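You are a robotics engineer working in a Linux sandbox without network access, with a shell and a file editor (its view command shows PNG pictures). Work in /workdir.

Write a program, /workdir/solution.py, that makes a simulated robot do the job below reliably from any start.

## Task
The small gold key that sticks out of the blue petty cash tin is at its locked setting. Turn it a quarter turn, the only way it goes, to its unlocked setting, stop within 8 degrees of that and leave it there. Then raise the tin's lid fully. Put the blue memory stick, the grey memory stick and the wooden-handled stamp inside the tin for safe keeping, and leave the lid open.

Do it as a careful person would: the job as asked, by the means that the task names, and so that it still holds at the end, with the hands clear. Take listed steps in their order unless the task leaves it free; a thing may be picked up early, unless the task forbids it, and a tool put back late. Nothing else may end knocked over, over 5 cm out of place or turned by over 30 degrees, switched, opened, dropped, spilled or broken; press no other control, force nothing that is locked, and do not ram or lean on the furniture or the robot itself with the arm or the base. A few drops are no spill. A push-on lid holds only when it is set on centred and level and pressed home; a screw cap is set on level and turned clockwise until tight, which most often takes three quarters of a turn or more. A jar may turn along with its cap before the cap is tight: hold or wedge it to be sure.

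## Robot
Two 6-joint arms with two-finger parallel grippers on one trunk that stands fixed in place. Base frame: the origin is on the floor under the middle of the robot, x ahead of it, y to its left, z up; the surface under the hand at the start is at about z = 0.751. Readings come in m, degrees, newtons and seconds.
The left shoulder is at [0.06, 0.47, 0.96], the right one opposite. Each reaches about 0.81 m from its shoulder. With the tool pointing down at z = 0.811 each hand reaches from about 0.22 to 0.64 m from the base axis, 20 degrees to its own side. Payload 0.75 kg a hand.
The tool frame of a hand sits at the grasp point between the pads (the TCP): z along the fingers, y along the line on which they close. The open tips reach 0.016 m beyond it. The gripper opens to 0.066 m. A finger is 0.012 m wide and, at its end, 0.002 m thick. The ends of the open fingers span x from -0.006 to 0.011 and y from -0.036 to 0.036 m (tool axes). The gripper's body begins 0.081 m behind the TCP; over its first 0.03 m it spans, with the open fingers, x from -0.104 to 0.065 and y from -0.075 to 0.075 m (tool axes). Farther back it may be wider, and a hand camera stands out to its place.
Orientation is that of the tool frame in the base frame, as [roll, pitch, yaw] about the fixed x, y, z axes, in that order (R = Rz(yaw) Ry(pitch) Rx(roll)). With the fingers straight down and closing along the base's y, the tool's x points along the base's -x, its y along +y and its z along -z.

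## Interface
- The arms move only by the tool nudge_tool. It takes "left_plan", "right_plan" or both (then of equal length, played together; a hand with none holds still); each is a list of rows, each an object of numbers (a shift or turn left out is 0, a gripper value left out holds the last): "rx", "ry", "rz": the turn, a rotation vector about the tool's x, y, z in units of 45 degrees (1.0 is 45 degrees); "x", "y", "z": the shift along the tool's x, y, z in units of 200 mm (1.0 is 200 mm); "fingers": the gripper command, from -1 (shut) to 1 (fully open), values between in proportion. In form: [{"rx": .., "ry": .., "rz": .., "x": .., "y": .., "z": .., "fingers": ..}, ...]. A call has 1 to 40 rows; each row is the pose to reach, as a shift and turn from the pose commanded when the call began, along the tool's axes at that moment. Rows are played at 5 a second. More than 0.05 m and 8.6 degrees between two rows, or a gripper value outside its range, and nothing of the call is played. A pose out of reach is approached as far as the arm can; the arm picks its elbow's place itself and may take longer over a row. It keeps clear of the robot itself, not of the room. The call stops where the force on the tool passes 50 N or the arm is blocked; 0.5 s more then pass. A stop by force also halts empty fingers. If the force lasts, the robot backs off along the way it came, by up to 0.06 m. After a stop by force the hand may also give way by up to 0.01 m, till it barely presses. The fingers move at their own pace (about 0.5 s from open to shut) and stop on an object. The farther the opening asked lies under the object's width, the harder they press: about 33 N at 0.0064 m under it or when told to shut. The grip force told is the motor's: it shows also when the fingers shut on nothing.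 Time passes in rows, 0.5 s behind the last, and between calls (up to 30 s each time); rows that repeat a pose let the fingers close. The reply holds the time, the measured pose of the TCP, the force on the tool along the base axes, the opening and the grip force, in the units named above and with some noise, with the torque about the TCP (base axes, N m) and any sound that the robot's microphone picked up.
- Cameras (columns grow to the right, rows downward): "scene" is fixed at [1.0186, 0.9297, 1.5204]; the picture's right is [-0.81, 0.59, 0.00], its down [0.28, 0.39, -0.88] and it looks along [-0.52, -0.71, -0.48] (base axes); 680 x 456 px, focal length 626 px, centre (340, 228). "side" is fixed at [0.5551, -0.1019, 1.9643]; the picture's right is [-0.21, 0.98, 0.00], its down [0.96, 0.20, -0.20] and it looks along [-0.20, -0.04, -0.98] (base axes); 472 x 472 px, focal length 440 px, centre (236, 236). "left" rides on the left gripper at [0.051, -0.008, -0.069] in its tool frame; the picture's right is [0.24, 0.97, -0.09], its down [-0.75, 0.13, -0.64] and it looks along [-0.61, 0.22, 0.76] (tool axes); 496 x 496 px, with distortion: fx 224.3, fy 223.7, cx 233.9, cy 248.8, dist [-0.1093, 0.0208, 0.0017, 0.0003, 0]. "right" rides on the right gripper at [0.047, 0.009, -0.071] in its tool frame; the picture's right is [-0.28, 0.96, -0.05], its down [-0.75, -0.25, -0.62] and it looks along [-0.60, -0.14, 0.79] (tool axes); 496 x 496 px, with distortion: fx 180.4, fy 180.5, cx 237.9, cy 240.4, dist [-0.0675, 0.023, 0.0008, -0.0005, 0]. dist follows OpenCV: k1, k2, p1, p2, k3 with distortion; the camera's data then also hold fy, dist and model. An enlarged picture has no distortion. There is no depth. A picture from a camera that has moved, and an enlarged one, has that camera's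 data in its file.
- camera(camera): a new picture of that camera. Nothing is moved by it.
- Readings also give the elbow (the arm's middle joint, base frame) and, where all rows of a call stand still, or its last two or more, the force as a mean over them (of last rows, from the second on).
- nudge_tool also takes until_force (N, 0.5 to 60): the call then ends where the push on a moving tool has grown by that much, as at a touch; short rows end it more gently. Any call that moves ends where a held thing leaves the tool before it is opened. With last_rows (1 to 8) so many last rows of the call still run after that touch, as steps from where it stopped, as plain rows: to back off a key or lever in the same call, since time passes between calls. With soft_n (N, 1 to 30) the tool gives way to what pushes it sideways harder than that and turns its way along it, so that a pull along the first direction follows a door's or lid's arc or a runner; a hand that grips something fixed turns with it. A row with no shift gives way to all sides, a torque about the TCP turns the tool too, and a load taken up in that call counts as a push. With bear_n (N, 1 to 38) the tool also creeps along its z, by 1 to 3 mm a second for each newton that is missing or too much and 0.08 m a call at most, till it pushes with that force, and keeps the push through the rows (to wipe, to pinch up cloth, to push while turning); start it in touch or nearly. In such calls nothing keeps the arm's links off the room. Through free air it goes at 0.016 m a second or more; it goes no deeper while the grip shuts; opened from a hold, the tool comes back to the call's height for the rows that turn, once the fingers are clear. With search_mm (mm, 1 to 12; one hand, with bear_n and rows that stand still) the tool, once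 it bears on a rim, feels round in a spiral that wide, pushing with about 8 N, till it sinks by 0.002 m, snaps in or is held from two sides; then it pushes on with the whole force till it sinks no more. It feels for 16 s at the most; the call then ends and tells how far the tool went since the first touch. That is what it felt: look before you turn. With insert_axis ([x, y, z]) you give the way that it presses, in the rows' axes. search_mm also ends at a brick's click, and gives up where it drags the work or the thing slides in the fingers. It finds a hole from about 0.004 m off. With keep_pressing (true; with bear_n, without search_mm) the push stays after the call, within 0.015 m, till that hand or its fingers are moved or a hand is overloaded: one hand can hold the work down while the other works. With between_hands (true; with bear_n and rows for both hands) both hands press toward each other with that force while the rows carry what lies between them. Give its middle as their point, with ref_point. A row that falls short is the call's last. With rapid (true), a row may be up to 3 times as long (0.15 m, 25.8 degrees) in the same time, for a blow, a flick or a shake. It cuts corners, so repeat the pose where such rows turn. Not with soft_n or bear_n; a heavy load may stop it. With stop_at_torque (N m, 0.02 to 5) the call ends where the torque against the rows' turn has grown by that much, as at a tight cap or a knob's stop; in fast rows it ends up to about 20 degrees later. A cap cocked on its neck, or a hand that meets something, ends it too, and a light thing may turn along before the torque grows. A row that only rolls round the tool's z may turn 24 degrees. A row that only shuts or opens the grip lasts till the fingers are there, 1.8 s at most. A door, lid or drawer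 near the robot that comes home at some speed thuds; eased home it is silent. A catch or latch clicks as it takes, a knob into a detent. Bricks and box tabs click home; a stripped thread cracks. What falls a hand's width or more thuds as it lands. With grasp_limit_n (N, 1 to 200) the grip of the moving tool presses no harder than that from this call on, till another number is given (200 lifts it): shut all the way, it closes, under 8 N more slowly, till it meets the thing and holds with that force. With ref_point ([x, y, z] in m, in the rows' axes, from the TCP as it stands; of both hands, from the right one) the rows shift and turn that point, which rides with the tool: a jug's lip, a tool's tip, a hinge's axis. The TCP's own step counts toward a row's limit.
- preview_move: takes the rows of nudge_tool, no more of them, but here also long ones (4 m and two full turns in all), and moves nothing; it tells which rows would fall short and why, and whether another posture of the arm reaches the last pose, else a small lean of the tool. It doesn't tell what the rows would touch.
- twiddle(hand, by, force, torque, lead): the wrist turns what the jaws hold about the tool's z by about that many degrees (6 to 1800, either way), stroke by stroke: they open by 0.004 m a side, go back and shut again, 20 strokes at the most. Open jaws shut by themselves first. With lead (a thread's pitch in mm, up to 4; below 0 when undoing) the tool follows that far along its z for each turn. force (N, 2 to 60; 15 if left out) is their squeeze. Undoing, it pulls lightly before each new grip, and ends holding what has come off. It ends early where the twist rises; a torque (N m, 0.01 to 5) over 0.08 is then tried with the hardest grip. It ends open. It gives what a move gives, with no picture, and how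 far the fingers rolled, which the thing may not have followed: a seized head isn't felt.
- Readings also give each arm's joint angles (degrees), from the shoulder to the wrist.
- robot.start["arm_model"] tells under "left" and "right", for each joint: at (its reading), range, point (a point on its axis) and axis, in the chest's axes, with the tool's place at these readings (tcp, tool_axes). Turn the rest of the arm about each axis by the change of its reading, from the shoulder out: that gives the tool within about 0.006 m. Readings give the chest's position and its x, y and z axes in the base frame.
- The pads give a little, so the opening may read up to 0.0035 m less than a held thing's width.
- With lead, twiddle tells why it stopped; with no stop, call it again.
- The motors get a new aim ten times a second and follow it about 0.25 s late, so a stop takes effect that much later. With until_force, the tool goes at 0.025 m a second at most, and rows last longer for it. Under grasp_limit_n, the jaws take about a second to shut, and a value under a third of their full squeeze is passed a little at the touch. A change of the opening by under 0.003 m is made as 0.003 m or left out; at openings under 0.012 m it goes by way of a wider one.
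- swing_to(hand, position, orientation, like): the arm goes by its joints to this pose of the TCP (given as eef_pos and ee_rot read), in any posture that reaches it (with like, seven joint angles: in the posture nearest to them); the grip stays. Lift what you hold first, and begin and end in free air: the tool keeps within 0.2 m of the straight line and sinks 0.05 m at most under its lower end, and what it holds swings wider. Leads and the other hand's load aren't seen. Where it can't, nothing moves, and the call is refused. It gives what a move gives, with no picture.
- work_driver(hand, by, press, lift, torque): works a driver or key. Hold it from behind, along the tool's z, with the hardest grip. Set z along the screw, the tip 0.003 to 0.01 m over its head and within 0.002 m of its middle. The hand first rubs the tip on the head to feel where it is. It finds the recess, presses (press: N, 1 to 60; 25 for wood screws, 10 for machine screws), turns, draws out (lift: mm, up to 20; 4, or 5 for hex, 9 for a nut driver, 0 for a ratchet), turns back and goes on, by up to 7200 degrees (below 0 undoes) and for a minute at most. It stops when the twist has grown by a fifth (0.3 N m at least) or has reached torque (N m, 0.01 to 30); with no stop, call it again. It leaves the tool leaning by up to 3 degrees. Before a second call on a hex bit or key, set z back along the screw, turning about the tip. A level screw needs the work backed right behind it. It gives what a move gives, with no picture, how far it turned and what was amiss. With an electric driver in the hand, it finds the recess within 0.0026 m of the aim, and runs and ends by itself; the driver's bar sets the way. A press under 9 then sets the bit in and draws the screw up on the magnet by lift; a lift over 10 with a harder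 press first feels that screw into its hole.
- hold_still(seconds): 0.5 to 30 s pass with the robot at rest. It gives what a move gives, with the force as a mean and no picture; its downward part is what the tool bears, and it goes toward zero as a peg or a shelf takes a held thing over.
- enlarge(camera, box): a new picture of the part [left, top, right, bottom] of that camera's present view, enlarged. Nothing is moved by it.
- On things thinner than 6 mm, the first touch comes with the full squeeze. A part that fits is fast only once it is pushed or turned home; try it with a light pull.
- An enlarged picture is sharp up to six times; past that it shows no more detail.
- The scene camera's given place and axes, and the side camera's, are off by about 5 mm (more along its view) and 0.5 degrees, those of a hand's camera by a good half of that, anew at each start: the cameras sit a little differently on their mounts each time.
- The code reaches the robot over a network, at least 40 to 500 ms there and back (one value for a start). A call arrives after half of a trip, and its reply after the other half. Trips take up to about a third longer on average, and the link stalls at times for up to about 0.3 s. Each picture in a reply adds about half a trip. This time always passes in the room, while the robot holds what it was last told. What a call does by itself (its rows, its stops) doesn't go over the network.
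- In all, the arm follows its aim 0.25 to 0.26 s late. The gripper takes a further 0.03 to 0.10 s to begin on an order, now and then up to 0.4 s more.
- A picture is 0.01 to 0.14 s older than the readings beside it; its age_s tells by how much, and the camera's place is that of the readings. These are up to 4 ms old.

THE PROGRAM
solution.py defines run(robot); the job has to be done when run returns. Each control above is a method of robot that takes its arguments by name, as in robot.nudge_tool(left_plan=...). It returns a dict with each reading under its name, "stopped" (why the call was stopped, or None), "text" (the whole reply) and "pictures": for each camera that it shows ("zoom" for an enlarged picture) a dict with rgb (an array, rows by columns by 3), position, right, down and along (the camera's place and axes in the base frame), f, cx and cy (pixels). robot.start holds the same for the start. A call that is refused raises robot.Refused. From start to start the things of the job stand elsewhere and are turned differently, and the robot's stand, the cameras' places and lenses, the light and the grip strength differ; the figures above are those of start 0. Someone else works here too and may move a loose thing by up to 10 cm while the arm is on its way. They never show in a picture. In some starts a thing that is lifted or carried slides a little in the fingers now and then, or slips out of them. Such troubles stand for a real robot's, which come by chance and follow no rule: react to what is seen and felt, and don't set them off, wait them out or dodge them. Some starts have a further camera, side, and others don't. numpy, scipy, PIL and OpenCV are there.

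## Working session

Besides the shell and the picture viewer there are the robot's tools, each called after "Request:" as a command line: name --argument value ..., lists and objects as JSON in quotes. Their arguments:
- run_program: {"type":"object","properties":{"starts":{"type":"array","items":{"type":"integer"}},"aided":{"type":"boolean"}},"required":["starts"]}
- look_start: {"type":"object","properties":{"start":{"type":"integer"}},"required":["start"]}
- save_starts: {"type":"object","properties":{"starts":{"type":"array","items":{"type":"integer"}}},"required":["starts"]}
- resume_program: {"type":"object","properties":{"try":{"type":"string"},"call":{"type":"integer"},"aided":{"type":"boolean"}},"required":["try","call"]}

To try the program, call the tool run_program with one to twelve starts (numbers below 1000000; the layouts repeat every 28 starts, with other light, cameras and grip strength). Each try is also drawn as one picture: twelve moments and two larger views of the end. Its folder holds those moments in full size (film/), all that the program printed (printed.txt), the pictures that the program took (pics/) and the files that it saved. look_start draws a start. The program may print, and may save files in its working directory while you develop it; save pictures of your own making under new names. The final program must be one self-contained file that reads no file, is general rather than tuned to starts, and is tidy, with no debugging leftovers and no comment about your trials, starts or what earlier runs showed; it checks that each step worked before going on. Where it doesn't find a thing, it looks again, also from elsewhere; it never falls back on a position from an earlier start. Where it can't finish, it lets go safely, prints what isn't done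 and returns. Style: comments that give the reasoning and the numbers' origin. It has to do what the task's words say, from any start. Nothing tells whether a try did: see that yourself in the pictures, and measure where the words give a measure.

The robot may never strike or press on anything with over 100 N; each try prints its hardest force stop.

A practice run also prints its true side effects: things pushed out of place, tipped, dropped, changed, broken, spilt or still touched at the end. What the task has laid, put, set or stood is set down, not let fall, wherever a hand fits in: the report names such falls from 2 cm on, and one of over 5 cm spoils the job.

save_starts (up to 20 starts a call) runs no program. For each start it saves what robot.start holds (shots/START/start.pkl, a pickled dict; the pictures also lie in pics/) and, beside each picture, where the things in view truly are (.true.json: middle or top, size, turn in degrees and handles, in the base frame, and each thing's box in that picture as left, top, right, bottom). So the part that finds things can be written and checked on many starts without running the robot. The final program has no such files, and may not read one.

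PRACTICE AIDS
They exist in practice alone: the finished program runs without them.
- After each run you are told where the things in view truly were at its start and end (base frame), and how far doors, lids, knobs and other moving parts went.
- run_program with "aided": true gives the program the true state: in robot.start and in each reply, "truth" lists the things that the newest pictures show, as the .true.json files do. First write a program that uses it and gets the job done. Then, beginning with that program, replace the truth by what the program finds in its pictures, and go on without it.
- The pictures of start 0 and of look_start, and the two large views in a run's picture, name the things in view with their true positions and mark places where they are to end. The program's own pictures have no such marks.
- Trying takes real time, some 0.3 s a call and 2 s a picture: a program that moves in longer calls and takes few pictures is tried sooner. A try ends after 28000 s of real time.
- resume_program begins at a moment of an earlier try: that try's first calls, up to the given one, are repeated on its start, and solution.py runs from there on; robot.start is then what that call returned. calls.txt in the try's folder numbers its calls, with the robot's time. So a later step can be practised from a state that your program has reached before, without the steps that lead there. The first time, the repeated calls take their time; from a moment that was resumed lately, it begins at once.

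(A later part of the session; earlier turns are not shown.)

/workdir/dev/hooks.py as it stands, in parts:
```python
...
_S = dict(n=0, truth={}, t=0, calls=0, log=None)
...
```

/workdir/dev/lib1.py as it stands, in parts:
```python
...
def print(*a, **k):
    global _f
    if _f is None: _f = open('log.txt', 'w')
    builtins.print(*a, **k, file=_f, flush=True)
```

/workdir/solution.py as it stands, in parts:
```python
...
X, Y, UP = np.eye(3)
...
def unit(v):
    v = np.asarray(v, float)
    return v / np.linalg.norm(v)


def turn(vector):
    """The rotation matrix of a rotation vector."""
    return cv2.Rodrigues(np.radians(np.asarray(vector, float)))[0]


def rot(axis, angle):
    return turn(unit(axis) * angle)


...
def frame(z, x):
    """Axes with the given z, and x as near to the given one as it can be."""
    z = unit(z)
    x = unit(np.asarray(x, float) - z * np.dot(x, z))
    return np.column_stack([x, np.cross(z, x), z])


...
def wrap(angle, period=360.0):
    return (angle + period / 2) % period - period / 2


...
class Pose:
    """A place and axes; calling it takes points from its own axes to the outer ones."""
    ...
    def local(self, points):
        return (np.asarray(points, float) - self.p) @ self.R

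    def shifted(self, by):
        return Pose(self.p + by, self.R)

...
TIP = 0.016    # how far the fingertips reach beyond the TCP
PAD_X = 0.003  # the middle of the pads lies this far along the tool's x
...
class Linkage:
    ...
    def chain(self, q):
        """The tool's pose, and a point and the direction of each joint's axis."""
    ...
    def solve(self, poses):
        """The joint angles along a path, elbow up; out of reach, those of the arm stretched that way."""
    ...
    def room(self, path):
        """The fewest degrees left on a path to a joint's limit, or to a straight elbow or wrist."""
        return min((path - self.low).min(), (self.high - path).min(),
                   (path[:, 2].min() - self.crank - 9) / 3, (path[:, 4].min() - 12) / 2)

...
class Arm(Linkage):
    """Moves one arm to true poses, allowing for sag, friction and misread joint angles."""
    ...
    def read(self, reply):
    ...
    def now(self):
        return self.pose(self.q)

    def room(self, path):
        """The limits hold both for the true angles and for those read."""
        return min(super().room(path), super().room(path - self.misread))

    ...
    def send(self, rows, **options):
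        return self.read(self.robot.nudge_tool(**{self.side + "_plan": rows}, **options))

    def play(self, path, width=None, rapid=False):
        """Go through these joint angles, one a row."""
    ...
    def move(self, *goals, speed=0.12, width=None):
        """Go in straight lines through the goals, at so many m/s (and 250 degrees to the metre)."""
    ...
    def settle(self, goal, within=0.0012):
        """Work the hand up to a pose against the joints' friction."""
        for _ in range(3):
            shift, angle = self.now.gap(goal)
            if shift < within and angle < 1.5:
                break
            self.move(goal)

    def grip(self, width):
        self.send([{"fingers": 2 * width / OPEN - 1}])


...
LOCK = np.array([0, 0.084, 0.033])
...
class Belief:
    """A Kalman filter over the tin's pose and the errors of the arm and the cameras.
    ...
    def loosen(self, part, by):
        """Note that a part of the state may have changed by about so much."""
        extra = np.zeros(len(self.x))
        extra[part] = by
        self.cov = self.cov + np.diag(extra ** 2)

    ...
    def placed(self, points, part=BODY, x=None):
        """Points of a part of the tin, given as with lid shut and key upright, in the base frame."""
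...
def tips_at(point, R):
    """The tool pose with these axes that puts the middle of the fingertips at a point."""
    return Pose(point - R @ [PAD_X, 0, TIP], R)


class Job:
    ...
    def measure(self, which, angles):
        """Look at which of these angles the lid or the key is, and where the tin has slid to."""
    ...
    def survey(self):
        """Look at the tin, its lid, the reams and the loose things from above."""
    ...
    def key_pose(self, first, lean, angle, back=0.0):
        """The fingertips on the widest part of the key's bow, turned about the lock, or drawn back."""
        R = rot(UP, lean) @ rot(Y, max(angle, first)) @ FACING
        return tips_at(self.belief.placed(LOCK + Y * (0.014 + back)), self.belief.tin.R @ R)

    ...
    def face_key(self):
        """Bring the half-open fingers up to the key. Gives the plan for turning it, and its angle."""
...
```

```bash
cd /workdir && cat > dev/e11h.py <<'E'
_cf = Arm.command_for
Arm.push = np.zeros(3)
Arm.GIVE = np.array([0.3, 0.155, 0.10, 0.46, 0.6, 0])
def _command_for(self, q, way):
    pose, points, axes = self.chain(q)
    tq = np.sum(np.cross(pose([PAD_X, 0, TIP]) - points, self.push) * axes, axis=1)
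    return _cf(self, q + self.GIVE * tq, way)
Arm.command_for = _command_for
def run(robot):
    j = Job(robot); j.survey(); plan, _ = j.face_key(); arm = j.arm
    other = [a for a in j.arms if a is not arm][0]
    def P(a, back=0): return j.key_pose(-99, 0, a, back / 1000)
    def s(tag):
        T = _S['truth']; k = T['petty cash key']; l = T['petty cash tin lock']; R = j.belief.tin.R; t = T['petty cash tin']
        tq = (np.array(_S['last'][arm.side + '_torque']) @ arm.now.R)[2]
        print(tag, 'lock', l['now'], 'key', ((np.array(k['centre']) - l['pivot']) @ R * 1000).round(0), round(wrap(k['yaw'] - t['yaw'])), k['tilt'], 'tin', t['centre'][:2], t['yaw'], 'w', arm.width, 'T%.2f' % tq,
              'F', (arm.force @ R).round(0), 'oF', (np.array(_S['last'][other.side + '_wrist_force']) @ R).round(0), 'tip', (j.belief.tin.local(arm.now([PAD_X, 0, TIP])) * 1000).round(0))
        return l['now']
    def mv(*p, **k):
        try: arm.move(*p, **k)
        except Stopped as e: print('stopped', e)
    def at(a, back=0): arm.move(P(a, back), speed=0.16); arm.settle(P(a, back))
    def release():
        arm.push = np.zeros(3); l = _S['truth']['petty cash tin lock']['now']
        if l > 3: mv(*[P(x) for x in range(int(l), -50, -7)], P(-20), speed=0.16); s('relock')
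        mv(P(0)); arm.grip(0.04); j.measure(12, range(-10, 170, 5))
    def brace(N):
        tin = j.belief.tin; pt = tin([0, -0.05, 0.081]); out = unit((pt - other.shoulder) * [1, 1, 0])
        for lean in range(0, 80, 5):
            g = tips_at(pt, frame(-UP * np.cos(np.radians(lean)) + out * np.sin(np.radians(lean)), -out))
            if other.room(other.solve([g, g.shifted(UP * 0.04)])) > 6: break
        print('lean', lean, other.solve([g]).round())
        ends = other.q, other.solve([g.shifted(UP * 0.05)])[0]
        other.move(*[other.pose(q) for q in np.linspace(*ends, 8)], width=0.04)
        other.move(g, speed=0.04)
        for n in (N / 2, N):
            other.push = -UP * n; other.move(g)
        print('braced', tin.local(other.now([PAD_X, 0, TIP])).round(3), other.force)
        return g
E
cat > dev/e11b.py <<'E'
    at(-8); arm.grip(0); s('grip')
    arm.play(arm.solve([P(a, -1) for a in (16, 40, 64, 40, 20)]), rapid=True)
    if s('fast') > 3: return
    release()
    g = brace(28); j.measure(12, range(-10, 170, 5))
    for F in (0, 10, 20):
        at(0, -3); arm.grip(0)
        arm.push = -j.belief.tin.R @ Y * F
        for a in (0, 16, 28, 36, 42, 48):
            mv(P(a, -3))
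            if s(f'F{F} a{a}') > 3: return
        mv(P(0, -3))
        arm.play(arm.solve([P(a, -3) for a in (24, 48, 56, 40, 20)]), rapid=True)
        if s('fast') > 3: return
        release()
E
cat src/*.py dev/e11h.py dev/e11b.py dev/hooks.py > solution.py && python -m py_compile solution.py
```

```text
(no output)
```

Request:
run_program --starts '[17,10,57]' --aided true

```text
start 17: the program ran to its end; ended at 57 s after 32 calls; force stops 0; side effects: cash box lid is still touched; cash key is still touched; picture: runs/025_start17/film.png
truly, at the start (base frame, m): petty cash tin lock middle [0.509, 0.072, 0.881], turned to 0.0 degrees (shut 0.0, open 90.0); petty cash tin lid middle [0.52, 0.002, 0.922], turned to -0.0 degrees (shut 0.0, open 105.0); backup memory stick middle [0.397, 0.161, 0.746], turned 99.0 degrees; archive memory stick middle [0.699, 0.2, 0.746], turned 100.0 degrees; petty cash tin middle [0.52, -0.001, 0.873], turned -171.0 degrees; paid stamp middle [0.315, 0.114, 0.781], turned -1.0 degrees; petty cash key middle [0.506, 0.089, 0.879], turned -171.0 degrees; laptop lid middle [0.583, -0.622, 0.868], turned to 116.3 degrees (shut 0.0, open 116.0)
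truly, at the end (base frame, m): petty cash tin lock middle [0.509, 0.071, 0.88], turned to 29.2 degrees (shut 0.0, open 90.0); petty cash tin lid middle [0.519, 0.001, 0.922], turned to -0.0 degrees (shut 0.0, open 105.0); backup memory stick middle [0.397, 0.161, 0.746], turned 99.0 degrees; archive memory stick middle [0.699, 0.2, 0.746], turned 100.0 degrees; petty cash tin middle [0.52, -0.001, 0.873], turned -171.0 degrees; paid stamp middle [0.315, 0.114, 0.781], turned -1.0 degrees; petty cash key middle [0.505, 0.091, 0.878], turned -171.0 degrees; ream of paper middle [0.537, -0.038, 0.82], turned -173.0 degrees; ream of paper middle [0.537, -0.038, 0.768], turned -175.0 degrees; pen pot middle [0.766, -0.167, 0.79], turned -132.0 degrees; water bottle middle [0.825, 0.125, 0.849], turned 122.0 degrees; lid middle [0.825, 0.125, 0.952], turned 122.0 degrees; forecast sheet middle [0.754, -0.264, 0.742], its own corners [[0.87, -0.404, 0.742], [0.925, -0.201, 0.742], [0.638, -0.124, 0.742], [0.583, -0.327, 0.742]], 100% lying open; calculator divide key middle [0.77, -0.274, 0.763], slid to -0.0 (shut 0.0, open 0.002); calculator power-off key middle [0.76, -0.29, 0.763], slid to -0.0 (shut 0.0, open 0.002); calculator times key middle [0.78, -0.28, 0.762], slid to -0.0 (shut 0.0, open 0.002)
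truly, parts that move: petty cash tin lock turns from 0 (shut) to 90 (open) degrees: 0 at the start, 0 to 29.4 on the way, 29.2 at the end; petty cash tin lid turns from 0 (shut) to 105 (open) degrees: -0 at the start, -0 to -0 on the way, -0 at the end; laptop lid turns from 0 (shut) to 116 (open) degrees: 116.3 at the start, 116.3 to 116.3 on the way, 116.3 at the end; calculator divide key slides from 0 (shut) to 2 (open) mm: -0 at the start, -0 to -0 on the way, -0 at the end; calculator power-off key slides from 0 (shut) to 2 (open) mm: -0 at the start, -0 to -0 on the way, -0 at the end; calculator times key slides from 0 (shut) to 2 (open) mm: -0 at the start, -0 to -0 on the way, -0 at the end
grip lock -0.0 key [ 0. 21.  0.] 0 90 tin [0.521, -0.001] -171.0 w 0.0008 T-0.06 F [0. 3. 2.] oF [ 1. -0.  1.] tip [ 1. 97. 34.]
fast lock 0.3 key [-1. 22.  0.] 0 90 tin [0.52, -0.001] -171.0 w 0.0008 T0.13 F [ 10.  -5. -12.] oF [1. 1. 2.] tip [ 0. 98. 34.]
lean 25 [[-42.  40.  56.   0.  59.  -0.]]
braced [ 0.002 -0.049  0.088] [ 4.7  7.  23. ]
F0 a0 lock 0.0 key [ 1. 23.  0.] -1 90 tin [0.521, -0.001] -171.0 w 0.0008 T0.02 F [ 7. -5. -3.] oF [ 6.  4. 24.] tip [ 0. 94. 34.]
F0 a16 lock 0.1 key [ 1. 23.  0.] 0 90 tin [0.52, -0.001] -171.0 w 0.0008 T0.13 F [ 1. -1.  1.] oF [ 6.  4. 24.] tip [ 0. 95. 34.]
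F0 a28 lock 0.4 key [ 1. 23.  0.] 0 90 tin [0.52, -0.001] -171.0 w 0.0011 T0.34 F [-10.   6.   4.] oF [ 5.  4. 24.] tip [ 1. 96. 34.]
F0 a36 lock 0.5 key [ 1. 23.  0.] 1 89 tin [0.52, -0.001] -171.0 w 0.0013 T0.42 F [ 2. -0.  4.] oF [ 6.  4. 27.] tip [ 1. 95. 35.]
F0 a42 lock 0.5 key [-0. 23. -1.] -2 92 tin [0.52, -0.001] -171.0 w 0.0013 T0.36 F [-10.   7.   5.] oF [ 6.  5. 24.] tip [ 1. 96. 33.]
F0 a48 lock 0.7 key [-0. 23. -1.] -3 93 tin [0.52, -0.001] -171.0 w 0.0013 T0.48 F [-3.  2.  3.] oF [ 6.  4. 26.] tip [ 0. 96. 32.]
fast lock 29.4 key [-0. 23. -1.] 0 93 tin [0.52, -0.001] -171.0 w 0.0008 T-0.04 F [ 12.  -7. -11.] oF [ 5.  4. 24.] tip [-1. 95. 33.]

start 10: the program ran to its end; ended at 62 s after 48 calls; force stops 0; side effects: cash box lid is still touched; cash key is still touched; picture: runs/025_start10/film.png
truly, at the start (base frame, m): petty cash tin lock middle [0.495, 0.023, 0.89], turned to 0.0 degrees (shut 0.0, open 90.0); petty cash tin lid middle [0.487, -0.047, 0.932], turned to -0.0 degrees (shut 0.0, open 105.0); backup memory stick middle [0.402, 0.119, 0.756], turned 86.0 degrees; archive memory stick middle [0.65, 0.137, 0.756], turned 95.0 degrees; petty cash tin middle [0.487, -0.05, 0.882], turned 174.0 degrees; paid stamp middle [0.354, 0.209, 0.791], turned 55.0 degrees; laptop lid middle [0.461, -0.652, 0.877], turned to 116.3 degrees (shut 0.0, open 116.0); petty cash key middle [0.496, 0.041, 0.889], turned 174.0 degrees
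truly, at the end (base frame, m): petty cash tin lock middle [0.488, 0.015, 0.89], turned to 28.3 degrees (shut 0.0, open 90.0); petty cash tin lid middle [0.484, -0.055, 0.932], turned to -0.0 degrees (shut 0.0, open 105.0); backup memory stick middle [0.402, 0.119, 0.756], turned 86.0 degrees; archive memory stick middle [0.65, 0.137, 0.756], turned 95.0 degrees; petty cash tin middle [0.484, -0.058, 0.882], turned 178.0 degrees; paid stamp middle [0.354, 0.209, 0.791], turned 55.0 degrees; petty cash key middle [0.488, 0.033, 0.889], turned 176.0 degrees; ream of paper middle [0.482, -0.067, 0.83], turned -179.0 degrees; ream of paper middle [0.482, -0.067, 0.778], turned 179.0 degrees; water bottle middle [0.791, 0.208, 0.858], turned 97.0 degrees; lid middle [0.791, 0.208, 0.962], turned 97.0 degrees; forecast sheet middle [0.672, -0.317, 0.752], its own corners [[0.771, -0.469, 0.752], [0.849, -0.274, 0.752], [0.573, -0.164, 0.752], [0.495, -0.36, 0.752]], 100% lying open; calculator divide key middle [0.686, -0.328, 0.773], slid to -0.0 (shut 0.0, open 0.002); water glass middle [0.828, 0.042, 0.797], turned 38.0 degrees; pen pot middle [0.801, -0.132, 0.8], turned 125.0 degrees; calculator power-off key middle [0.675, -0.343, 0.773], slid to -0.0 (shut 0.0, open 0.002)
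truly, parts that move: petty cash tin lock turns from 0 (shut) to 90 (open) degrees: 0 at the start, 0 to 28.4 on the way, 28.3 at the end; petty cash tin lid turns from 0 (shut) to 105 (open) degrees: -0 at the start, -0 to -0 on the way, -0 at the end; laptop lid turns from 0 (shut) to 116 (open) degrees: 116.3 at the start, 116.3 to 116.3 on the way, 116.3 at the end; calculator memory plus key slides from 0 (shut) to 2 (open) mm: -0 at the start, -0 to -0 on the way, -0 at the end; calculator divide key slides from 0 (shut) to 2 (open) mm: -0 at the start, -0 to -0 on the way, -0 at the end; calculator power-off key slides from 0 (shut) to 2 (open) mm: -0 at the start, -0 to -0 on the way, -0 at the end
grip lock 0.0 key [ 0. 21.  0.] 0 90 tin [0.487, -0.05] 174.0 w 0.001 T0.03 F [-13.   5.   7.] oF [ 0.  0. -1.] tip [-1. 99. 32.]
fast lock 0.2 key [ 0. 21.  0.] 0 90 tin [0.486, -0.052] 174.0 w 0.0012 T0.08 F [ 17.  -5. -10.] oF [-1.  1. -1.] tip [-0. 97. 34.]
lean 10 [[-41.  38.  54.   0.  78.  -0.]]
braced [ 0.002 -0.049  0.085] [-15.5 -13.7  14.6]
F0 a0 lock 0.0 key [ 0. 21.  0.] 0 90 tin [0.486, -0.053] 174.0 w 0.001 T0.08 F [ 17.  -6. -10.] oF [-15. -14.  15.] tip [-0. 95. 32.]
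F0 a16 lock 0.1 key [ 0. 21.  0.] 1 89 tin [0.486, -0.053] 174.0 w 0.0011 T0.07 F [-16.   5.   3.] oF [-14. -14.  15.] tip [-1. 95. 32.]
F0 a28 lock 0.4 key [ 0. 21.  0.] 1 89 tin [0.486, -0.053] 174.0 w 0.0016 T0.33 F [-8.  2.  2.] oF [-13. -14.  16.] tip [-0. 95. 33.]
F0 a36 lock 0.5 key [ 0. 21.  0.] 1 89 tin [0.486, -0.053] 174.0 w 0.0018 T0.34 F [-18.   7.   6.] oF [-12. -13.  15.] tip [ 0. 95. 33.]
F0 a42 lock 0.5 key [ 1. 21.  0.] 1 90 tin [0.486, -0.053] 174.0 w 0.002 T0.33 F [-0.  1. -2.] oF [-12. -13.  16.] tip [ 1. 96. 33.]
F0 a48 lock 0.5 key [ 0. 21.  0.] 0 90 tin [0.485, -0.053] 175.0 w 0.0023 T0.33 F [-15.   7.   5.] oF [-7. -7. 18.] tip [ 2. 97. 35.]
fast lock 0.2 key [ 0. 21. -1.] -1 93 tin [0.486, -0.053] 175.0 w 0.0012 T0.11 F [17. -3. -8.] oF [-3. -4. 21.] tip [ 2. 96. 39.]
F10 a0 lock 0.0 key [ 1. 21. -1.] -1 92 tin [0.486, -0.053] 175.0 w 0.001 T0.01 F [ 15.   4. -10.] oF [-3. -4. 22.] tip [-0. 94. 34.]
F10 a16 lock 0.1 key [ 0. 21. -1.] 0 91 tin [0.486, -0.053] 175.0 w 0.0011 T0.14 F [-12.  10.   2.] oF [-4. -4. 23.] tip [-0. 94. 34.]
F10 a28 lock 0.3 key [ 0. 21.  0.] 0 90 tin [0.484, -0.054] 175.0 w 0.0018 T0.26 F [-3.  6.  3.] oF [-5. -3. 24.] tip [-3. 93. 34.]
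F10 a36 lock 0.3 key [ 0. 21.  0.] 0 90 tin [0.485, -0.057] 176.0 w 0.002 T0.18 F [-2.  5.  0.] oF [-3. -5. 23.] tip [-4. 91. 32.]
F10 a42 lock 0.4 key [-1. 21.  0.] 2 88 tin [0.484, -0.058] 177.0 w 0.0025 T0.23 F [ 2.  0. -8.] oF [-3. -4. 24.] tip [-9. 89. 29.]
F10 a48 lock 0.6 key [ 0. 21.  1.] 3 86 tin [0.485, -0.059] 177.0 w 0.0027 T0.32 F [-13.   7.  -8.] oF [-1. -4. 22.] tip [-9. 87. 29.]
fast lock 28.4 key [-1. 21.  0.] -2 90 tin [0.484, -0.058] 178.0 w 0.0012 T-0.04 F [ 21.  -7. -13.] oF [-3. -5. 23.] tip [-9. 87. 26.]

start 57: the program ran to its end; ended at 21 s after 13 calls; force stops 0; side effects: cash key is still touched; picture: runs/025_start57/film.png
truly, at the start (base frame, m): petty cash tin lock middle [0.512, 0.062, 0.89], turned to 0.0 degrees (shut 0.0, open 90.0); petty cash tin lid middle [0.515, -0.009, 0.931], turned to -0.0 degrees (shut 0.0, open 105.0); backup memory stick middle [0.41, 0.175, 0.755], turned 91.0 degrees; archive memory stick middle [0.685, 0.189, 0.755], turned 92.0 degrees; petty cash tin middle [0.516, -0.011, 0.882], turned -177.0 degrees; paid stamp middle [0.331, 0.243, 0.79], turned -130.0 degrees; laptop lid middle [0.508, -0.612, 0.877], turned to 116.3 degrees (shut 0.0, open 116.0); petty cash key middle [0.51, 0.08, 0.888], turned -177.0 degrees
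truly, at the end (base frame, m): petty cash tin lock middle [0.513, 0.062, 0.889], turned to 32.4 degrees (shut 0.0, open 90.0); petty cash tin lid middle [0.515, -0.008, 0.931], turned to -0.0 degrees (shut 0.0, open 105.0); backup memory stick middle [0.41, 0.175, 0.755], turned 91.0 degrees; archive memory stick middle [0.685, 0.189, 0.755], turned 92.0 degrees; petty cash tin middle [0.516, -0.011, 0.882], turned -177.0 degrees; paid stamp middle [0.331, 0.243, 0.79], turned -130.0 degrees; petty cash key middle [0.51, 0.08, 0.888], turned -177.0 degrees; ream of paper middle [0.525, -0.026, 0.829], turned -179.0 degrees; ream of paper middle [0.525, -0.026, 0.777], turned 179.0 degrees; pen pot middle [0.771, 0.022, 0.801], turned 104.0 degrees; water bottle middle [0.841, 0.251, 0.858], turned 66.0 degrees; lid middle [0.841, 0.251, 0.961], turned 66.0 degrees; laptop lid middle [0.508, -0.612, 0.877], turned to 116.3 degrees (shut 0.0, open 116.0); water glass middle [0.894, 0.113, 0.794], turned 58.0 degrees
truly, parts that move: petty cash tin lock turns from 0 (shut) to 90 (open) degrees: 0 at the start, 0 to 32.7 on the way, 32.4 at the end; petty cash tin lid turns from 0 (shut) to 105 (open) degrees: -0 at the start, -0 to -0 on the way, -0 at the end; laptop lid turns from 0 (shut) to 116 (open) degrees: 116.3 at the start, 116.3 to 116.3 on the way, 116.3 at the end
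grip lock -0.0 key [ 0. 21.  0.] 0 90 tin [0.516, -0.011] -177.0 w 0.0009 T-0.11 F [-6.  1.  0.] oF [-0. -1. -1.] tip [ 0. 97. 33.]
fast lock 32.7 key [-1. 21.  0.] 0 90 tin [0.516, -0.011] -177.0 w 0.0009 T-0.13 F [ 14.  -6. -10.] oF [-1. -0. -3.] tip [-0. 97. 33.]
```

```bash
cd /workdir && for r in runs/025*; do echo == $r; sed -E 's/ +/ /g; s/\[ /[/g; s/([0-9])\.( |\])/\1\2/g' $r/printed.txt; done
```

```text
== runs/025_start10
grip lock 0.0 key [0 21 0] 0 90 tin [0.487, -0.05] 174.0 w 0.001 T0.03 F [-13 5 7] oF [0 0 -1] tip [-1 99 32]
fast lock 0.2 key [0 21 0] 0 90 tin [0.486, -0.052] 174.0 w 0.0012 T0.08 F [17 -5 -10] oF [-1 1 -1] tip [-0 97 34]
lean 10 [[-41 38 54 0 78 -0]]
braced [0.002 -0.049 0.085] [-15.5 -13.7 14.6]
F0 a0 lock 0.0 key [0 21 0] 0 90 tin [0.486, -0.053] 174.0 w 0.001 T0.08 F [17 -6 -10] oF [-15 -14 15] tip [-0 95 32]
F0 a16 lock 0.1 key [0 21 0] 1 89 tin [0.486, -0.053] 174.0 w 0.0011 T0.07 F [-16 5 3] oF [-14 -14 15] tip [-1 95 32]
F0 a28 lock 0.4 key [0 21 0] 1 89 tin [0.486, -0.053] 174.0 w 0.0016 T0.33 F [-8 2 2] oF [-13 -14 16] tip [-0 95 33]
F0 a36 lock 0.5 key [0 21 0] 1 89 tin [0.486, -0.053] 174.0 w 0.0018 T0.34 F [-18 7 6] oF [-12 -13 15] tip [0 95 33]
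F0 a42 lock 0.5 key [1 21 0] 1 90 tin [0.486, -0.053] 174.0 w 0.002 T0.33 F [-0 1 -2] oF [-12 -13 16] tip [1 96 33]
F0 a48 lock 0.5 key [0 21 0] 0 90 tin [0.485, -0.053] 175.0 w 0.0023 T0.33 F [-15 7 5] oF [-7 -7 18] tip [2 97 35]
fast lock 0.2 key [0 21 -1] -1 93 tin [0.486, -0.053] 175.0 w 0.0012 T0.11 F [17 -3 -8] oF [-3 -4 21] tip [2 96 39]
F10 a0 lock 0.0 key [1 21 -1] -1 92 tin [0.486, -0.053] 175.0 w 0.001 T0.01 F [15 4 -10] oF [-3 -4 22] tip [-0 94 34]
F10 a16 lock 0.1 key [0 21 -1] 0 91 tin [0.486, -0.053] 175.0 w 0.0011 T0.14 F [-12 10 2] oF [-4 -4 23] tip [-0 94 34]
F10 a28 lock 0.3 key [0 21 0] 0 90 tin [0.484, -0.054] 175.0 w 0.0018 T0.26 F [-3 6 3] oF [-5 -3 24] tip [-3 93 34]
F10 a36 lock 0.3 key [0 21 0] 0 90 tin [0.485, -0.057] 176.0 w 0.002 T0.18 F [-2 5 0] oF [-3 -5 23] tip [-4 91 32]
F10 a42 lock 0.4 key [-1 21 0] 2 88 tin [0.484, -0.058] 177.0 w 0.0025 T0.23 F [2 0 -8] oF [-3 -4 24] tip [-9 89 29]
F10 a48 lock 0.6 key [0 21 1] 3 86 tin [0.485, -0.059] 177.0 w 0.0027 T0.32 F [-13 7 -8] oF [-1 -4 22] tip [-9 87 29]
fast lock 28.4 key [-1 21 0] -2 90 tin [0.484, -0.058] 178.0 w 0.0012 T-0.04 F [21 -7 -13] oF [-3 -5 23] tip [-9 87 26]
== runs/025_start17
grip lock -0.0 key [0 21 0] 0 90 tin [0.521, -0.001] -171.0 w 0.0008 T-0.06 F [0 3 2] oF [1 -0 1] tip [1 97 34]
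fast lock 0.3 key [-1 22 0] 0 90 tin [0.52, -0.001] -171.0 w 0.0008 T0.13 F [10 -5 -12] oF [1 1 2] tip [0 98 34]
lean 25 [[-42 40 56 0 59 -0]]
braced [0.002 -0.049 0.088] [4.7 7 23 ]
F0 a0 lock 0.0 key [1 23 0] -1 90 tin [0.521, -0.001] -171.0 w 0.0008 T0.02 F [7 -5 -3] oF [6 4 24] tip [0 94 34]
F0 a16 lock 0.1 key [1 23 0] 0 90 tin [0.52, -0.001] -171.0 w 0.0008 T0.13 F [1 -1 1] oF [6 4 24] tip [0 95 34]
F0 a28 lock 0.4 key [1 23 0] 0 90 tin [0.52, -0.001] -171.0 w 0.0011 T0.34 F [-10 6 4] oF [5 4 24] tip [1 96 34]
F0 a36 lock 0.5 key [1 23 0] 1 89 tin [0.52, -0.001] -171.0 w 0.0013 T0.42 F [2 -0 4] oF [6 4 27] tip [1 95 35]
F0 a42 lock 0.5 key [-0 23 -1] -2 92 tin [0.52, -0.001] -171.0 w 0.0013 T0.36 F [-10 7 5] oF [6 5 24] tip [1 96 33]
F0 a48 lock 0.7 key [-0 23 -1] -3 93 tin [0.52, -0.001] -171.0 w 0.0013 T0.48 F [-3 2 3] oF [6 4 26] tip [0 96 32]
fast lock 29.4 key [-0 23 -1] 0 93 tin [0.52, -0.001] -171.0 w 0.0008 T-0.04 F [12 -7 -11] oF [5 4 24] tip [-1 95 33]
== runs/025_start57
grip lock -0.0 key [0 21 0] 0 90 tin [0.516, -0.011] -177.0 w 0.0009 T-0.11 F [-6 1 0] oF [-0 -1 -1] tip [0 97 33]
fast lock 32.7 key [-1 21 0] 0 90 tin [0.516, -0.011] -177.0 w 0.0009 T-0.13 F [14 -6 -10] oF [-1 -0 -3] tip [-0 97 33]
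```

```bash
cd /workdir
cat > dev/e11c.py <<'E'
    def Q(a, d=0, dz=0, pitch=0, yaw=0, off=0, dx=0):
        R = j.belief.tin.R
        p = P(a, d); p = p.shifted(p.R[:, 0] * off / 1000)
        c = j.belief.placed(LOCK - Y * 0.005); T = R @ rot(UP, yaw) @ rot(X, pitch) @ R.T
        return Pose(c + T @ (p.p - c) + R @ [dx / 1000, 0, dz / 1000], T @ p.R)
    def tq():
        return -(np.array(_S['last'][arm.side + '_torque']) @ arm.reading.R)[2]
    for v in [dict(), dict(d=-5), dict(d=-9), dict(d=-5, dz=-6), dict(d=-5, dz=3), dict(d=-5, pitch=7), dict(d=-5, pitch=-7), dict(d=-5, yaw=6), dict(d=-5, yaw=-6), dict(d=-5, off=4), dict(d=-5, off=-4), dict(d=4)]:
        g = dict(d=v.get('d', 0), off=v.get('off', 0))
        arm.move(Q(0, **g), speed=0.16); arm.settle(Q(0, **g)); arm.grip(0); out = []
        for a in (16, 32, 40, 48, 56, 64, 72, 80):
            mv(Q(-a, **v), Q(-a, **v)); out.append(round(tq() * 100))
            k = _S['truth']['petty cash key']; t = _S['truth']['petty cash tin']
            if a == 56: tilt = (round(wrap(k['yaw'] - t['yaw'])), k['tilt'], arm.width)
        mv(Q(-40, **g), Q(0, **g), speed=0.16); arm.grip(0.04)
        T = _S['truth']; kk = ((np.array(T['petty cash key']['centre']) - T['petty cash tin lock']['pivot']) @ j.belief.tin.R * 1000).round(0)
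        a = j.measure(12, range(-90, 90, 5))
        print(v, out, tilt, 'key', kk[1], round(a), 'tin', T['petty cash tin']['centre'][:2], T['petty cash tin']['yaw'])
        if kk[1] > 27: break
E
cat src/*.py dev/e11h.py dev/e11c.py dev/hooks.py > solution.py && python -m py_compile solution.py
```

```text
(no output)
```

Request:
run_program --starts '[17,10]' --aided true

```text
start 17: the program crashed; ended at 24 s after 13 calls; force stops 0; side effects: cash key is still touched; picture: runs/026_start17/film.png
truly, at the start (base frame, m): petty cash tin lock middle [0.509, 0.072, 0.881], turned to 0.0 degrees (shut 0.0, open 90.0); petty cash tin lid middle [0.52, 0.002, 0.922], turned to -0.0 degrees (shut 0.0, open 105.0); backup memory stick middle [0.397, 0.161, 0.746], turned 99.0 degrees; archive memory stick middle [0.699, 0.2, 0.746], turned 100.0 degrees; petty cash tin middle [0.52, -0.001, 0.873], turned -171.0 degrees; paid stamp middle [0.315, 0.114, 0.781], turned -1.0 degrees; petty cash key middle [0.506, 0.089, 0.879], turned -171.0 degrees; laptop lid middle [0.583, -0.622, 0.868], turned to 116.3 degrees (shut 0.0, open 116.0)
truly, at the end (base frame, m): petty cash tin lock middle [0.508, 0.073, 0.881], turned to -0.0 degrees (shut 0.0, open 90.0); petty cash tin lid middle [0.519, 0.003, 0.923], turned to -0.0 degrees (shut 0.0, open 105.0); backup memory stick middle [0.397, 0.161, 0.746], turned 99.0 degrees; archive memory stick middle [0.699, 0.2, 0.746], turned 100.0 degrees; petty cash tin middle [0.52, 0.0, 0.873], turned -171.0 degrees; paid stamp middle [0.315, 0.114, 0.781], turned -1.0 degrees; petty cash key middle [0.505, 0.09, 0.879], turned -171.0 degrees; ream of paper middle [0.537, -0.037, 0.82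], turned -173.0 degrees; ream of paper middle [0.537, -0.038, 0.768], turned -175.0 degrees; water bottle middle [0.825, 0.125, 0.849], turned 122.0 degrees; lid middle [0.825, 0.125, 0.952], turned 122.0 degrees; pen pot middle [0.766, -0.167, 0.79], turned -132.0 degrees; laptop lid middle [0.583, -0.622, 0.868], turned to 116.3 degrees (shut 0.0, open 116.0)
truly, parts that move: petty cash tin lock turns from 0 (shut) to 90 (open) degrees: 0 at the start, 0 to 0 on the way, -0 at the end; petty cash tin lid turns from 0 (shut) to 105 (open) degrees: -0 at the start, -0 to -0 on the way, -0 at the end; laptop lid turns from 0 (shut) to 116 (open) degrees: 116.3 at the start, 116.3 to 116.3 on the way, 116.3 at the end
Traceback (most recent call last):
  File "solution.py", line 1677, in run
    try: _run(_Robot(robot))
         ~~~~^^^^^^^^^^^^^^^
  File "solution.py", line 1588, in run
    mv(Q(-a, **v), Q(-a, **v)); out.append(round(tq() * 100))
    ~~^^^^^^^^^^^^^^^^^^^^^^^^
  File "solution.py", line 1557, in mv
    try: arm.move(*p, **k)
         ~~~~~~~~^^^^^^^^^
  File "solution.py", line 435, in move
    raise Failure("a pose is out of the arm's reach")
<run_path>.Failure: a pose is out of the arm's reach

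start 10: the program crashed; ended at 22 s after 17 calls; force stops 0; side effects: cash key is still touched; picture: runs/026_start10/film.png
truly, at the start (base frame, m): petty cash tin lock middle [0.495, 0.023, 0.89], turned to 0.0 degrees (shut 0.0, open 90.0); petty cash tin lid middle [0.487, -0.047, 0.932], turned to -0.0 degrees (shut 0.0, open 105.0); backup memory stick middle [0.402, 0.119, 0.756], turned 86.0 degrees; archive memory stick middle [0.65, 0.137, 0.756], turned 95.0 degrees; petty cash tin middle [0.487, -0.05, 0.882], turned 174.0 degrees; paid stamp middle [0.354, 0.209, 0.791], turned 55.0 degrees; laptop lid middle [0.461, -0.652, 0.877], turned to 116.3 degrees (shut 0.0, open 116.0); petty cash key middle [0.496, 0.041, 0.889], turned 174.0 degrees
truly, at the end (base frame, m): petty cash tin lock middle [0.496, 0.023, 0.89], turned to -0.0 degrees (shut 0.0, open 90.0); petty cash tin lid middle [0.488, -0.048, 0.932], turned to -0.0 degrees (shut 0.0, open 105.0); backup memory stick middle [0.402, 0.119, 0.756], turned 86.0 degrees; archive memory stick middle [0.65, 0.137, 0.756], turned 95.0 degrees; petty cash tin middle [0.488, -0.05, 0.882], turned 174.0 degrees; paid stamp middle [0.354, 0.209, 0.791], turned 55.0 degrees; petty cash key middle [0.497, 0.04, 0.889], turned 174.0 degrees; ream of paper middle [0.482, -0.067, 0.83], turned -179.0 degrees; ream of paper middle [0.482, -0.067, 0.778], turned 179.0 degrees; water bottle middle [0.791, 0.208, 0.858], turned 97.0 degrees; lid middle [0.791, 0.208, 0.962], turned 97.0 degrees; water glass middle [0.828, 0.042, 0.797], turned 38.0 degrees; laptop lid middle [0.461, -0.652, 0.877], turned to 116.3 degrees (shut 0.0, open 116.0); pen pot middle [0.801, -0.132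, 0.8], turned 125.0 degrees; forecast sheet middle [0.672, -0.317, 0.752], its own corners [[0.771, -0.469, 0.752], [0.849, -0.274, 0.752], [0.573, -0.164, 0.752], [0.495, -0.36, 0.752]], 100% lying open
truly, parts that move: petty cash tin lock turns from 0 (shut) to 90 (open) degrees: 0 at the start, 0 to 0.1 on the way, -0 at the end; petty cash tin lid turns from 0 (shut) to 105 (open) degrees: -0 at the start, -0 to -0 on the way, -0 at the end; laptop lid turns from 0 (shut) to 116 (open) degrees: 116.3 at the start, 116.3 to 116.3 on the way, 116.3 at the end
Traceback (most recent call last):
  File "solution.py", line 1677, in run
    try: _run(_Robot(robot))
         ~~~~^^^^^^^^^^^^^^^
  File "solution.py", line 1588, in run
    mv(Q(-a, **v), Q(-a, **v)); out.append(round(tq() * 100))
    ~~^^^^^^^^^^^^^^^^^^^^^^^^
  File "solution.py", line 1557, in mv
    try: arm.move(*p, **k)
         ~~~~~~~~^^^^^^^^^
  File "solution.py", line 435, in move
    raise Failure("a pose is out of the arm's reach")
<run_path>.Failure: a pose is out of the arm's reach
```

```bash
cd /workdir && python - <<'E'
s=open('dev/e11c.py').read()
i=s.index("    for v in [")
s=s[:i].replace("return -(np","return (np")+'''    base = 0
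    for v in [dict(), dict(d=-5), dict(d=-9), dict(d=-5, dz=-6), dict(d=-5, dz=3), dict(d=-5, pitch=7), dict(d=-5, pitch=-7), dict(d=-5, yaw=6), dict(d=-5, yaw=-6), dict(d=-5, off=4), dict(d=-5, off=-4), dict(d=4)]:
        g = dict(d=v.get('d', 0), off=v.get('off', 0))
        arm.move(Q(base, **g), speed=0.16); arm.settle(Q(base, **g)); arm.grip(0); out = []; tilt = None
        for a in (16, 32, 40, 48, 56, 64, 72, 80):
            try: mv(Q(base + a, **v), Q(base + a, **v))
            except Failure: break
            out.append(round(tq() * 100))
            k = _S['truth']['petty cash key']; t = _S['truth']['petty cash tin']
            if a == 56: tilt = (round(wrap(k['yaw'] - t['yaw'])), k['tilt'], arm.width)
            if not base and _S['truth']['petty cash tin lock']['now'] > 5:
                out.append('GAVE'); base = 90; mv(Q(80, **g), Q(115, **g)); break
        mv(Q(base + 20, **g), Q(base + 6, **g), speed=0.16); arm.grip(0.04)
        T = _S['truth']; kk = ((np.array(T['petty cash key']['centre']) - T['petty cash tin lock']['pivot']) @ j.belief.tin.R * 1000).round(0)
        a = j.measure(12, range(base - 60, base + 120, 5))
        print(v, out, tilt, 'key', kk[1], round(a), 'tin', T['petty cash tin']['centre'][:2], T['petty cash tin']['yaw'])
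        if kk[1] > 27: break
'''
open('dev/e11c.py','w').write(s)
E
cat src/*.py dev/e11h.py dev/e11c.py dev/hooks.py > solution.py && python -m py_compile solution.py
```

```text
(no output)
```

Request:
run_program --starts '[17,10]' --aided true

```text
start 17: the program crashed; ended at 39 s after 22 calls; force stops 0; side effects: cash key came off; the hand isn't clear of cash box lid; picture: runs/027_start17/film.png
truly, at the start (base frame, m): petty cash tin lock middle [0.509, 0.072, 0.881], turned to 0.0 degrees (shut 0.0, open 90.0); petty cash tin lid middle [0.52, 0.002, 0.922], turned to -0.0 degrees (shut 0.0, open 105.0); backup memory stick middle [0.397, 0.161, 0.746], turned 99.0 degrees; archive memory stick middle [0.699, 0.2, 0.746], turned 100.0 degrees; petty cash tin middle [0.52, -0.001, 0.873], turned -171.0 degrees; paid stamp middle [0.315, 0.114, 0.781], turned -1.0 degrees; petty cash key middle [0.506, 0.089, 0.879], turned -171.0 degrees; laptop lid middle [0.583, -0.622, 0.868], turned to 116.3 degrees (shut 0.0, open 116.0)
truly, at the end (base frame, m): petty cash tin lock middle [0.507, 0.062, 0.881], turned to 0.0 degrees (shut 0.0, open 90.0); petty cash tin lid middle [0.511, -0.009, 0.922], turned to -0.0 degrees (shut 0.0, open 105.0); backup memory stick middle [0.397, 0.161, 0.746], turned 99.0 degrees; archive memory stick middle [0.699, 0.2, 0.746], turned 100.0 degrees; petty cash tin middle [0.511, -0.011, 0.873], turned -176.0 degrees; paid stamp middle [0.315, 0.114, 0.781], turned -1.0 degrees; petty cash key middle [0.504, 0.091, 0.878], turned -177.0 degrees; ream of paper middle [0.537, -0.038, 0.82], turned -173.0 degrees; ream of paper middle [0.537, -0.038, 0.768], turned -175.0 degrees;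 water bottle middle [0.825, 0.125, 0.849], turned 122.0 degrees; lid middle [0.825, 0.125, 0.952], turned 122.0 degrees; pen pot middle [0.766, -0.167, 0.79], turned -132.0 degrees; laptop lid middle [0.583, -0.622, 0.868], turned to 116.3 degrees (shut 0.0, open 116.0)
truly, parts that move: petty cash tin lock turns from 0 (shut) to 90 (open) degrees: 0 at the start, 0 to 0.5 on the way, 0 at the end; petty cash tin lid turns from 0 (shut) to 105 (open) degrees: -0 at the start, -0 to -0 on the way, -0 at the end; laptop lid turns from 0 (shut) to 116 (open) degrees: 116.3 at the start, 116.3 to 116.3 on the way, 116.3 at the end
Traceback (most recent call last):
  File "solution.py", line 1682, in run
    try: _run(_Robot(robot))
         ~~~~^^^^^^^^^^^^^^^
  File "solution.py", line 1598, in run
    a = j.measure(12, range(base - 60, base + 120, 5))
  File "solution.py", line 1036, in measure
    raise Failure("the tin isn't as it should be")
<run_path>.Failure: the tin isn't as it should be

start 10: the program crashed; ended at 154 s after 127 calls; force stops 0; side effects: the hand isn't clear of cash box lock; picture: runs/027_start10/film.png
truly, at the start (base frame, m): petty cash tin lock middle [0.495, 0.023, 0.89], turned to 0.0 degrees (shut 0.0, open 90.0); petty cash tin lid middle [0.487, -0.047, 0.932], turned to -0.0 degrees (shut 0.0, open 105.0); backup memory stick middle [0.402, 0.119, 0.756], turned 86.0 degrees; archive memory stick middle [0.65, 0.137, 0.756], turned 95.0 degrees; petty cash tin middle [0.487, -0.05, 0.882], turned 174.0 degrees; paid stamp middle [0.354, 0.209, 0.791], turned 55.0 degrees; laptop lid middle [0.461, -0.652, 0.877], turned to 116.3 degrees (shut 0.0, open 116.0); petty cash key middle [0.496,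 0.041, 0.889], turned 174.0 degrees
truly, at the end (base frame, m): petty cash tin lock middle [0.513, -0.032, 0.89], turned to 0.0 degrees (shut 0.0, open 90.0); petty cash tin lid middle [0.486, -0.097, 0.932], turned to -0.0 degrees (shut 0.0, open 105.0); backup memory stick middle [0.402, 0.119, 0.756], turned 86.0 degrees; archive memory stick middle [0.65, 0.137, 0.756], turned 95.0 degrees; petty cash tin middle [0.485, -0.1, 0.882], turned 158.0 degrees; paid stamp middle [0.354, 0.209, 0.791], turned 55.0 degrees; petty cash key middle [0.519, -0.015, 0.888], turned 158.0 degrees; ream of paper middle [0.483, -0.068, 0.83], turned -180.0 degrees; ream of paper middle [0.482, -0.067, 0.778], turned 179.0 degrees; water glass middle [0.828, 0.042, 0.797], turned 38.0 degrees; pen pot middle [0.801, -0.132, 0.8], turned 125.0 degrees; water bottle middle [0.791, 0.208, 0.858], turned 97.0 degrees; lid middle [0.791, 0.208, 0.962], turned 97.0 degrees; laptop lid middle [0.461, -0.652, 0.877], turned to 116.3 degrees (shut 0.0, open 116.0); forecast sheet middle [0.672, -0.317, 0.752], its own corners [[0.771, -0.469, 0.752], [0.849, -0.274, 0.752], [0.573, -0.164, 0.752], [0.495, -0.36, 0.752]], 100% lying open; calculator middle [0.667, -0.36, 0.769], turned 53.0 degrees
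truly, parts that move: petty cash tin lock turns from 0 (shut) to 90 (open) degrees: 0 at the start, 0 to 0.6 on the way, 0 at the end; petty cash tin lid turns from 0 (shut) to 105 (open) degrees: -0 at the start, -0 to -0 on the way, -0 at the end; laptop lid turns from 0 (shut) to 116 (open) degrees: 116.3 at the start, 116.3 to 116.3 on the way, 116.3 at the end
{} [13, 31, 34, 29, 17, 22, 17, 14] (-2, 95, 0.0042) key 21.0 28 tin [0.485, -0.054] 175.0
{'d': -5} [9, 29, 26, 32, 28, 12, 3, 0] (0, 90, 0.002) key 21.0 20 tin [0.479, -0.065] 173.0
{'d': -9} [7, 35, 34, 31, 19, 20, 9, -5] (-1, 90, 0.002) key 21.0 20 tin [0.472, -0.077] 171.0
{'d': -5, 'dz': -6} [10, 29, 33, 30, 35, 12, 6, -2] (-1, 91, 0.002) key 20.0 17 tin [0.472, -0.086] 171.0
stopped stopped in row 3 (left hand): the held thing left the tool; the commanded pose is now the measured one
{'d': -5, 'dz': 3} [14, 34, 28, 27, 19, 21, 23, 16] (0, 90, 0.0053) key 21.0 -35 tin [0.469, -0.087] 172.0
{'d': -5, 'pitch': 7} [17, 29, 32, 24, 22, 26, 24, 21] (-1, 93, 0.0044) key 21.0 25 tin [0.471, -0.094] 175.0
stopped stopped in row 8 (left hand): the held thing left the tool; the commanded pose is now the measured one
{'d': -5, 'pitch': -7} [15, 35, 35, 43, 31, 18, 3, -10] (-2, 92, 0.0033) key 20.0 46 tin [0.472, -0.093] 166.0
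stopped stopped in row 3 (left hand): the held thing left the tool; the commanded pose is now the measured one
Traceback (most recent call last):
  File "solution.py", line 1682, in run
    try: _run(_Robot(robot))
         ~~~~^^^^^^^^^^^^^^^
  File "solution.py", line 1598, in run
    a = j.measure(12, range(base - 60, base + 120, 5))
  File "solution.py", line 1036, in measure
    raise Failure("the tin isn't as it should be")
<run_path>.Failure: the tin isn't as it should be
```

```bash
cd /workdir
cat > dev/e11d.py <<'E'
    def Q(a, d=-5, push=0, tx=0, ty=0, sx=0, sy=0, off=0):
        p = P(a, d - push); p = p.shifted(p.R[:, 0] * (off + sx) / 1000 + p.R[:, 1] * sy / 1000)
        c = j.belief.placed(LOCK - Y * 0.005); T = p.R @ turn([tx, ty, 0]) @ p.R.T
        return Pose(c + T @ (p.p - c), T @ p.R)
    def tq():
        r = arm.send([{}] * 3); return (np.array(r[arm.side + '_torque']) @ arm.reading.R)[2]
    base = 0; brace(34); j.measure(12, range(-10, 170, 5))
    for v in [dict(), dict(push=7), dict(push=14), dict(tx=8), dict(tx=-8), dict(ty=8), dict(ty=-8), dict(sx=8), dict(sx=-8), dict(sy=8), dict(sy=-8), dict(d=0), dict(d=-9), dict(off=4)]:
        g = dict(d=v.get('d', -5), off=v.get('off', 0))
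        arm.move(Q(base, **g), speed=0.16); arm.settle(Q(base, **g)); arm.grip(0); out = []; tilt = None
        mv(Q(base, push=3, **g))
        for a in (32, 40, 47, 54):
            try: mv(Q(base + a, **v))
            except Failure: break
            out.append(round(tq() * 100))
            k = _S['truth']['petty cash key']; t = _S['truth']['petty cash tin']
            if a == 47: tilt = (round(wrap(k['yaw'] - t['yaw'])), k['tilt'], arm.width)
            if not base and _S['truth']['petty cash tin lock']['now'] > 5:
                out.append('GAVE'); base = 90; mv(Q(80, **g), Q(115, **g)); break
        mv(Q(base + 20, **g), Q(base + 6, **g), speed=0.16); arm.grip(0.04)
        T = _S['truth']; kk = ((np.array(T['petty cash key']['centre']) - T['petty cash tin lock']['pivot']) @ j.belief.tin.R * 1000).round(0)
        j.belief.loosen(Belief.TIN, [0.006, 0.006, 0, 3]); a = j.measure(12, range(base - 30, base + 60, 5))
        print(v, out, tilt, 'key', kk[1], round(a), 'tin', T['petty cash tin']['centre'][:2], T['petty cash tin']['yaw'])
        if kk[1] > 27: break
E
cat src/*.py dev/e11h.py dev/e11d.py dev/hooks.py > solution.py && python -m py_compile solution.py
```

```text
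(no output)
```

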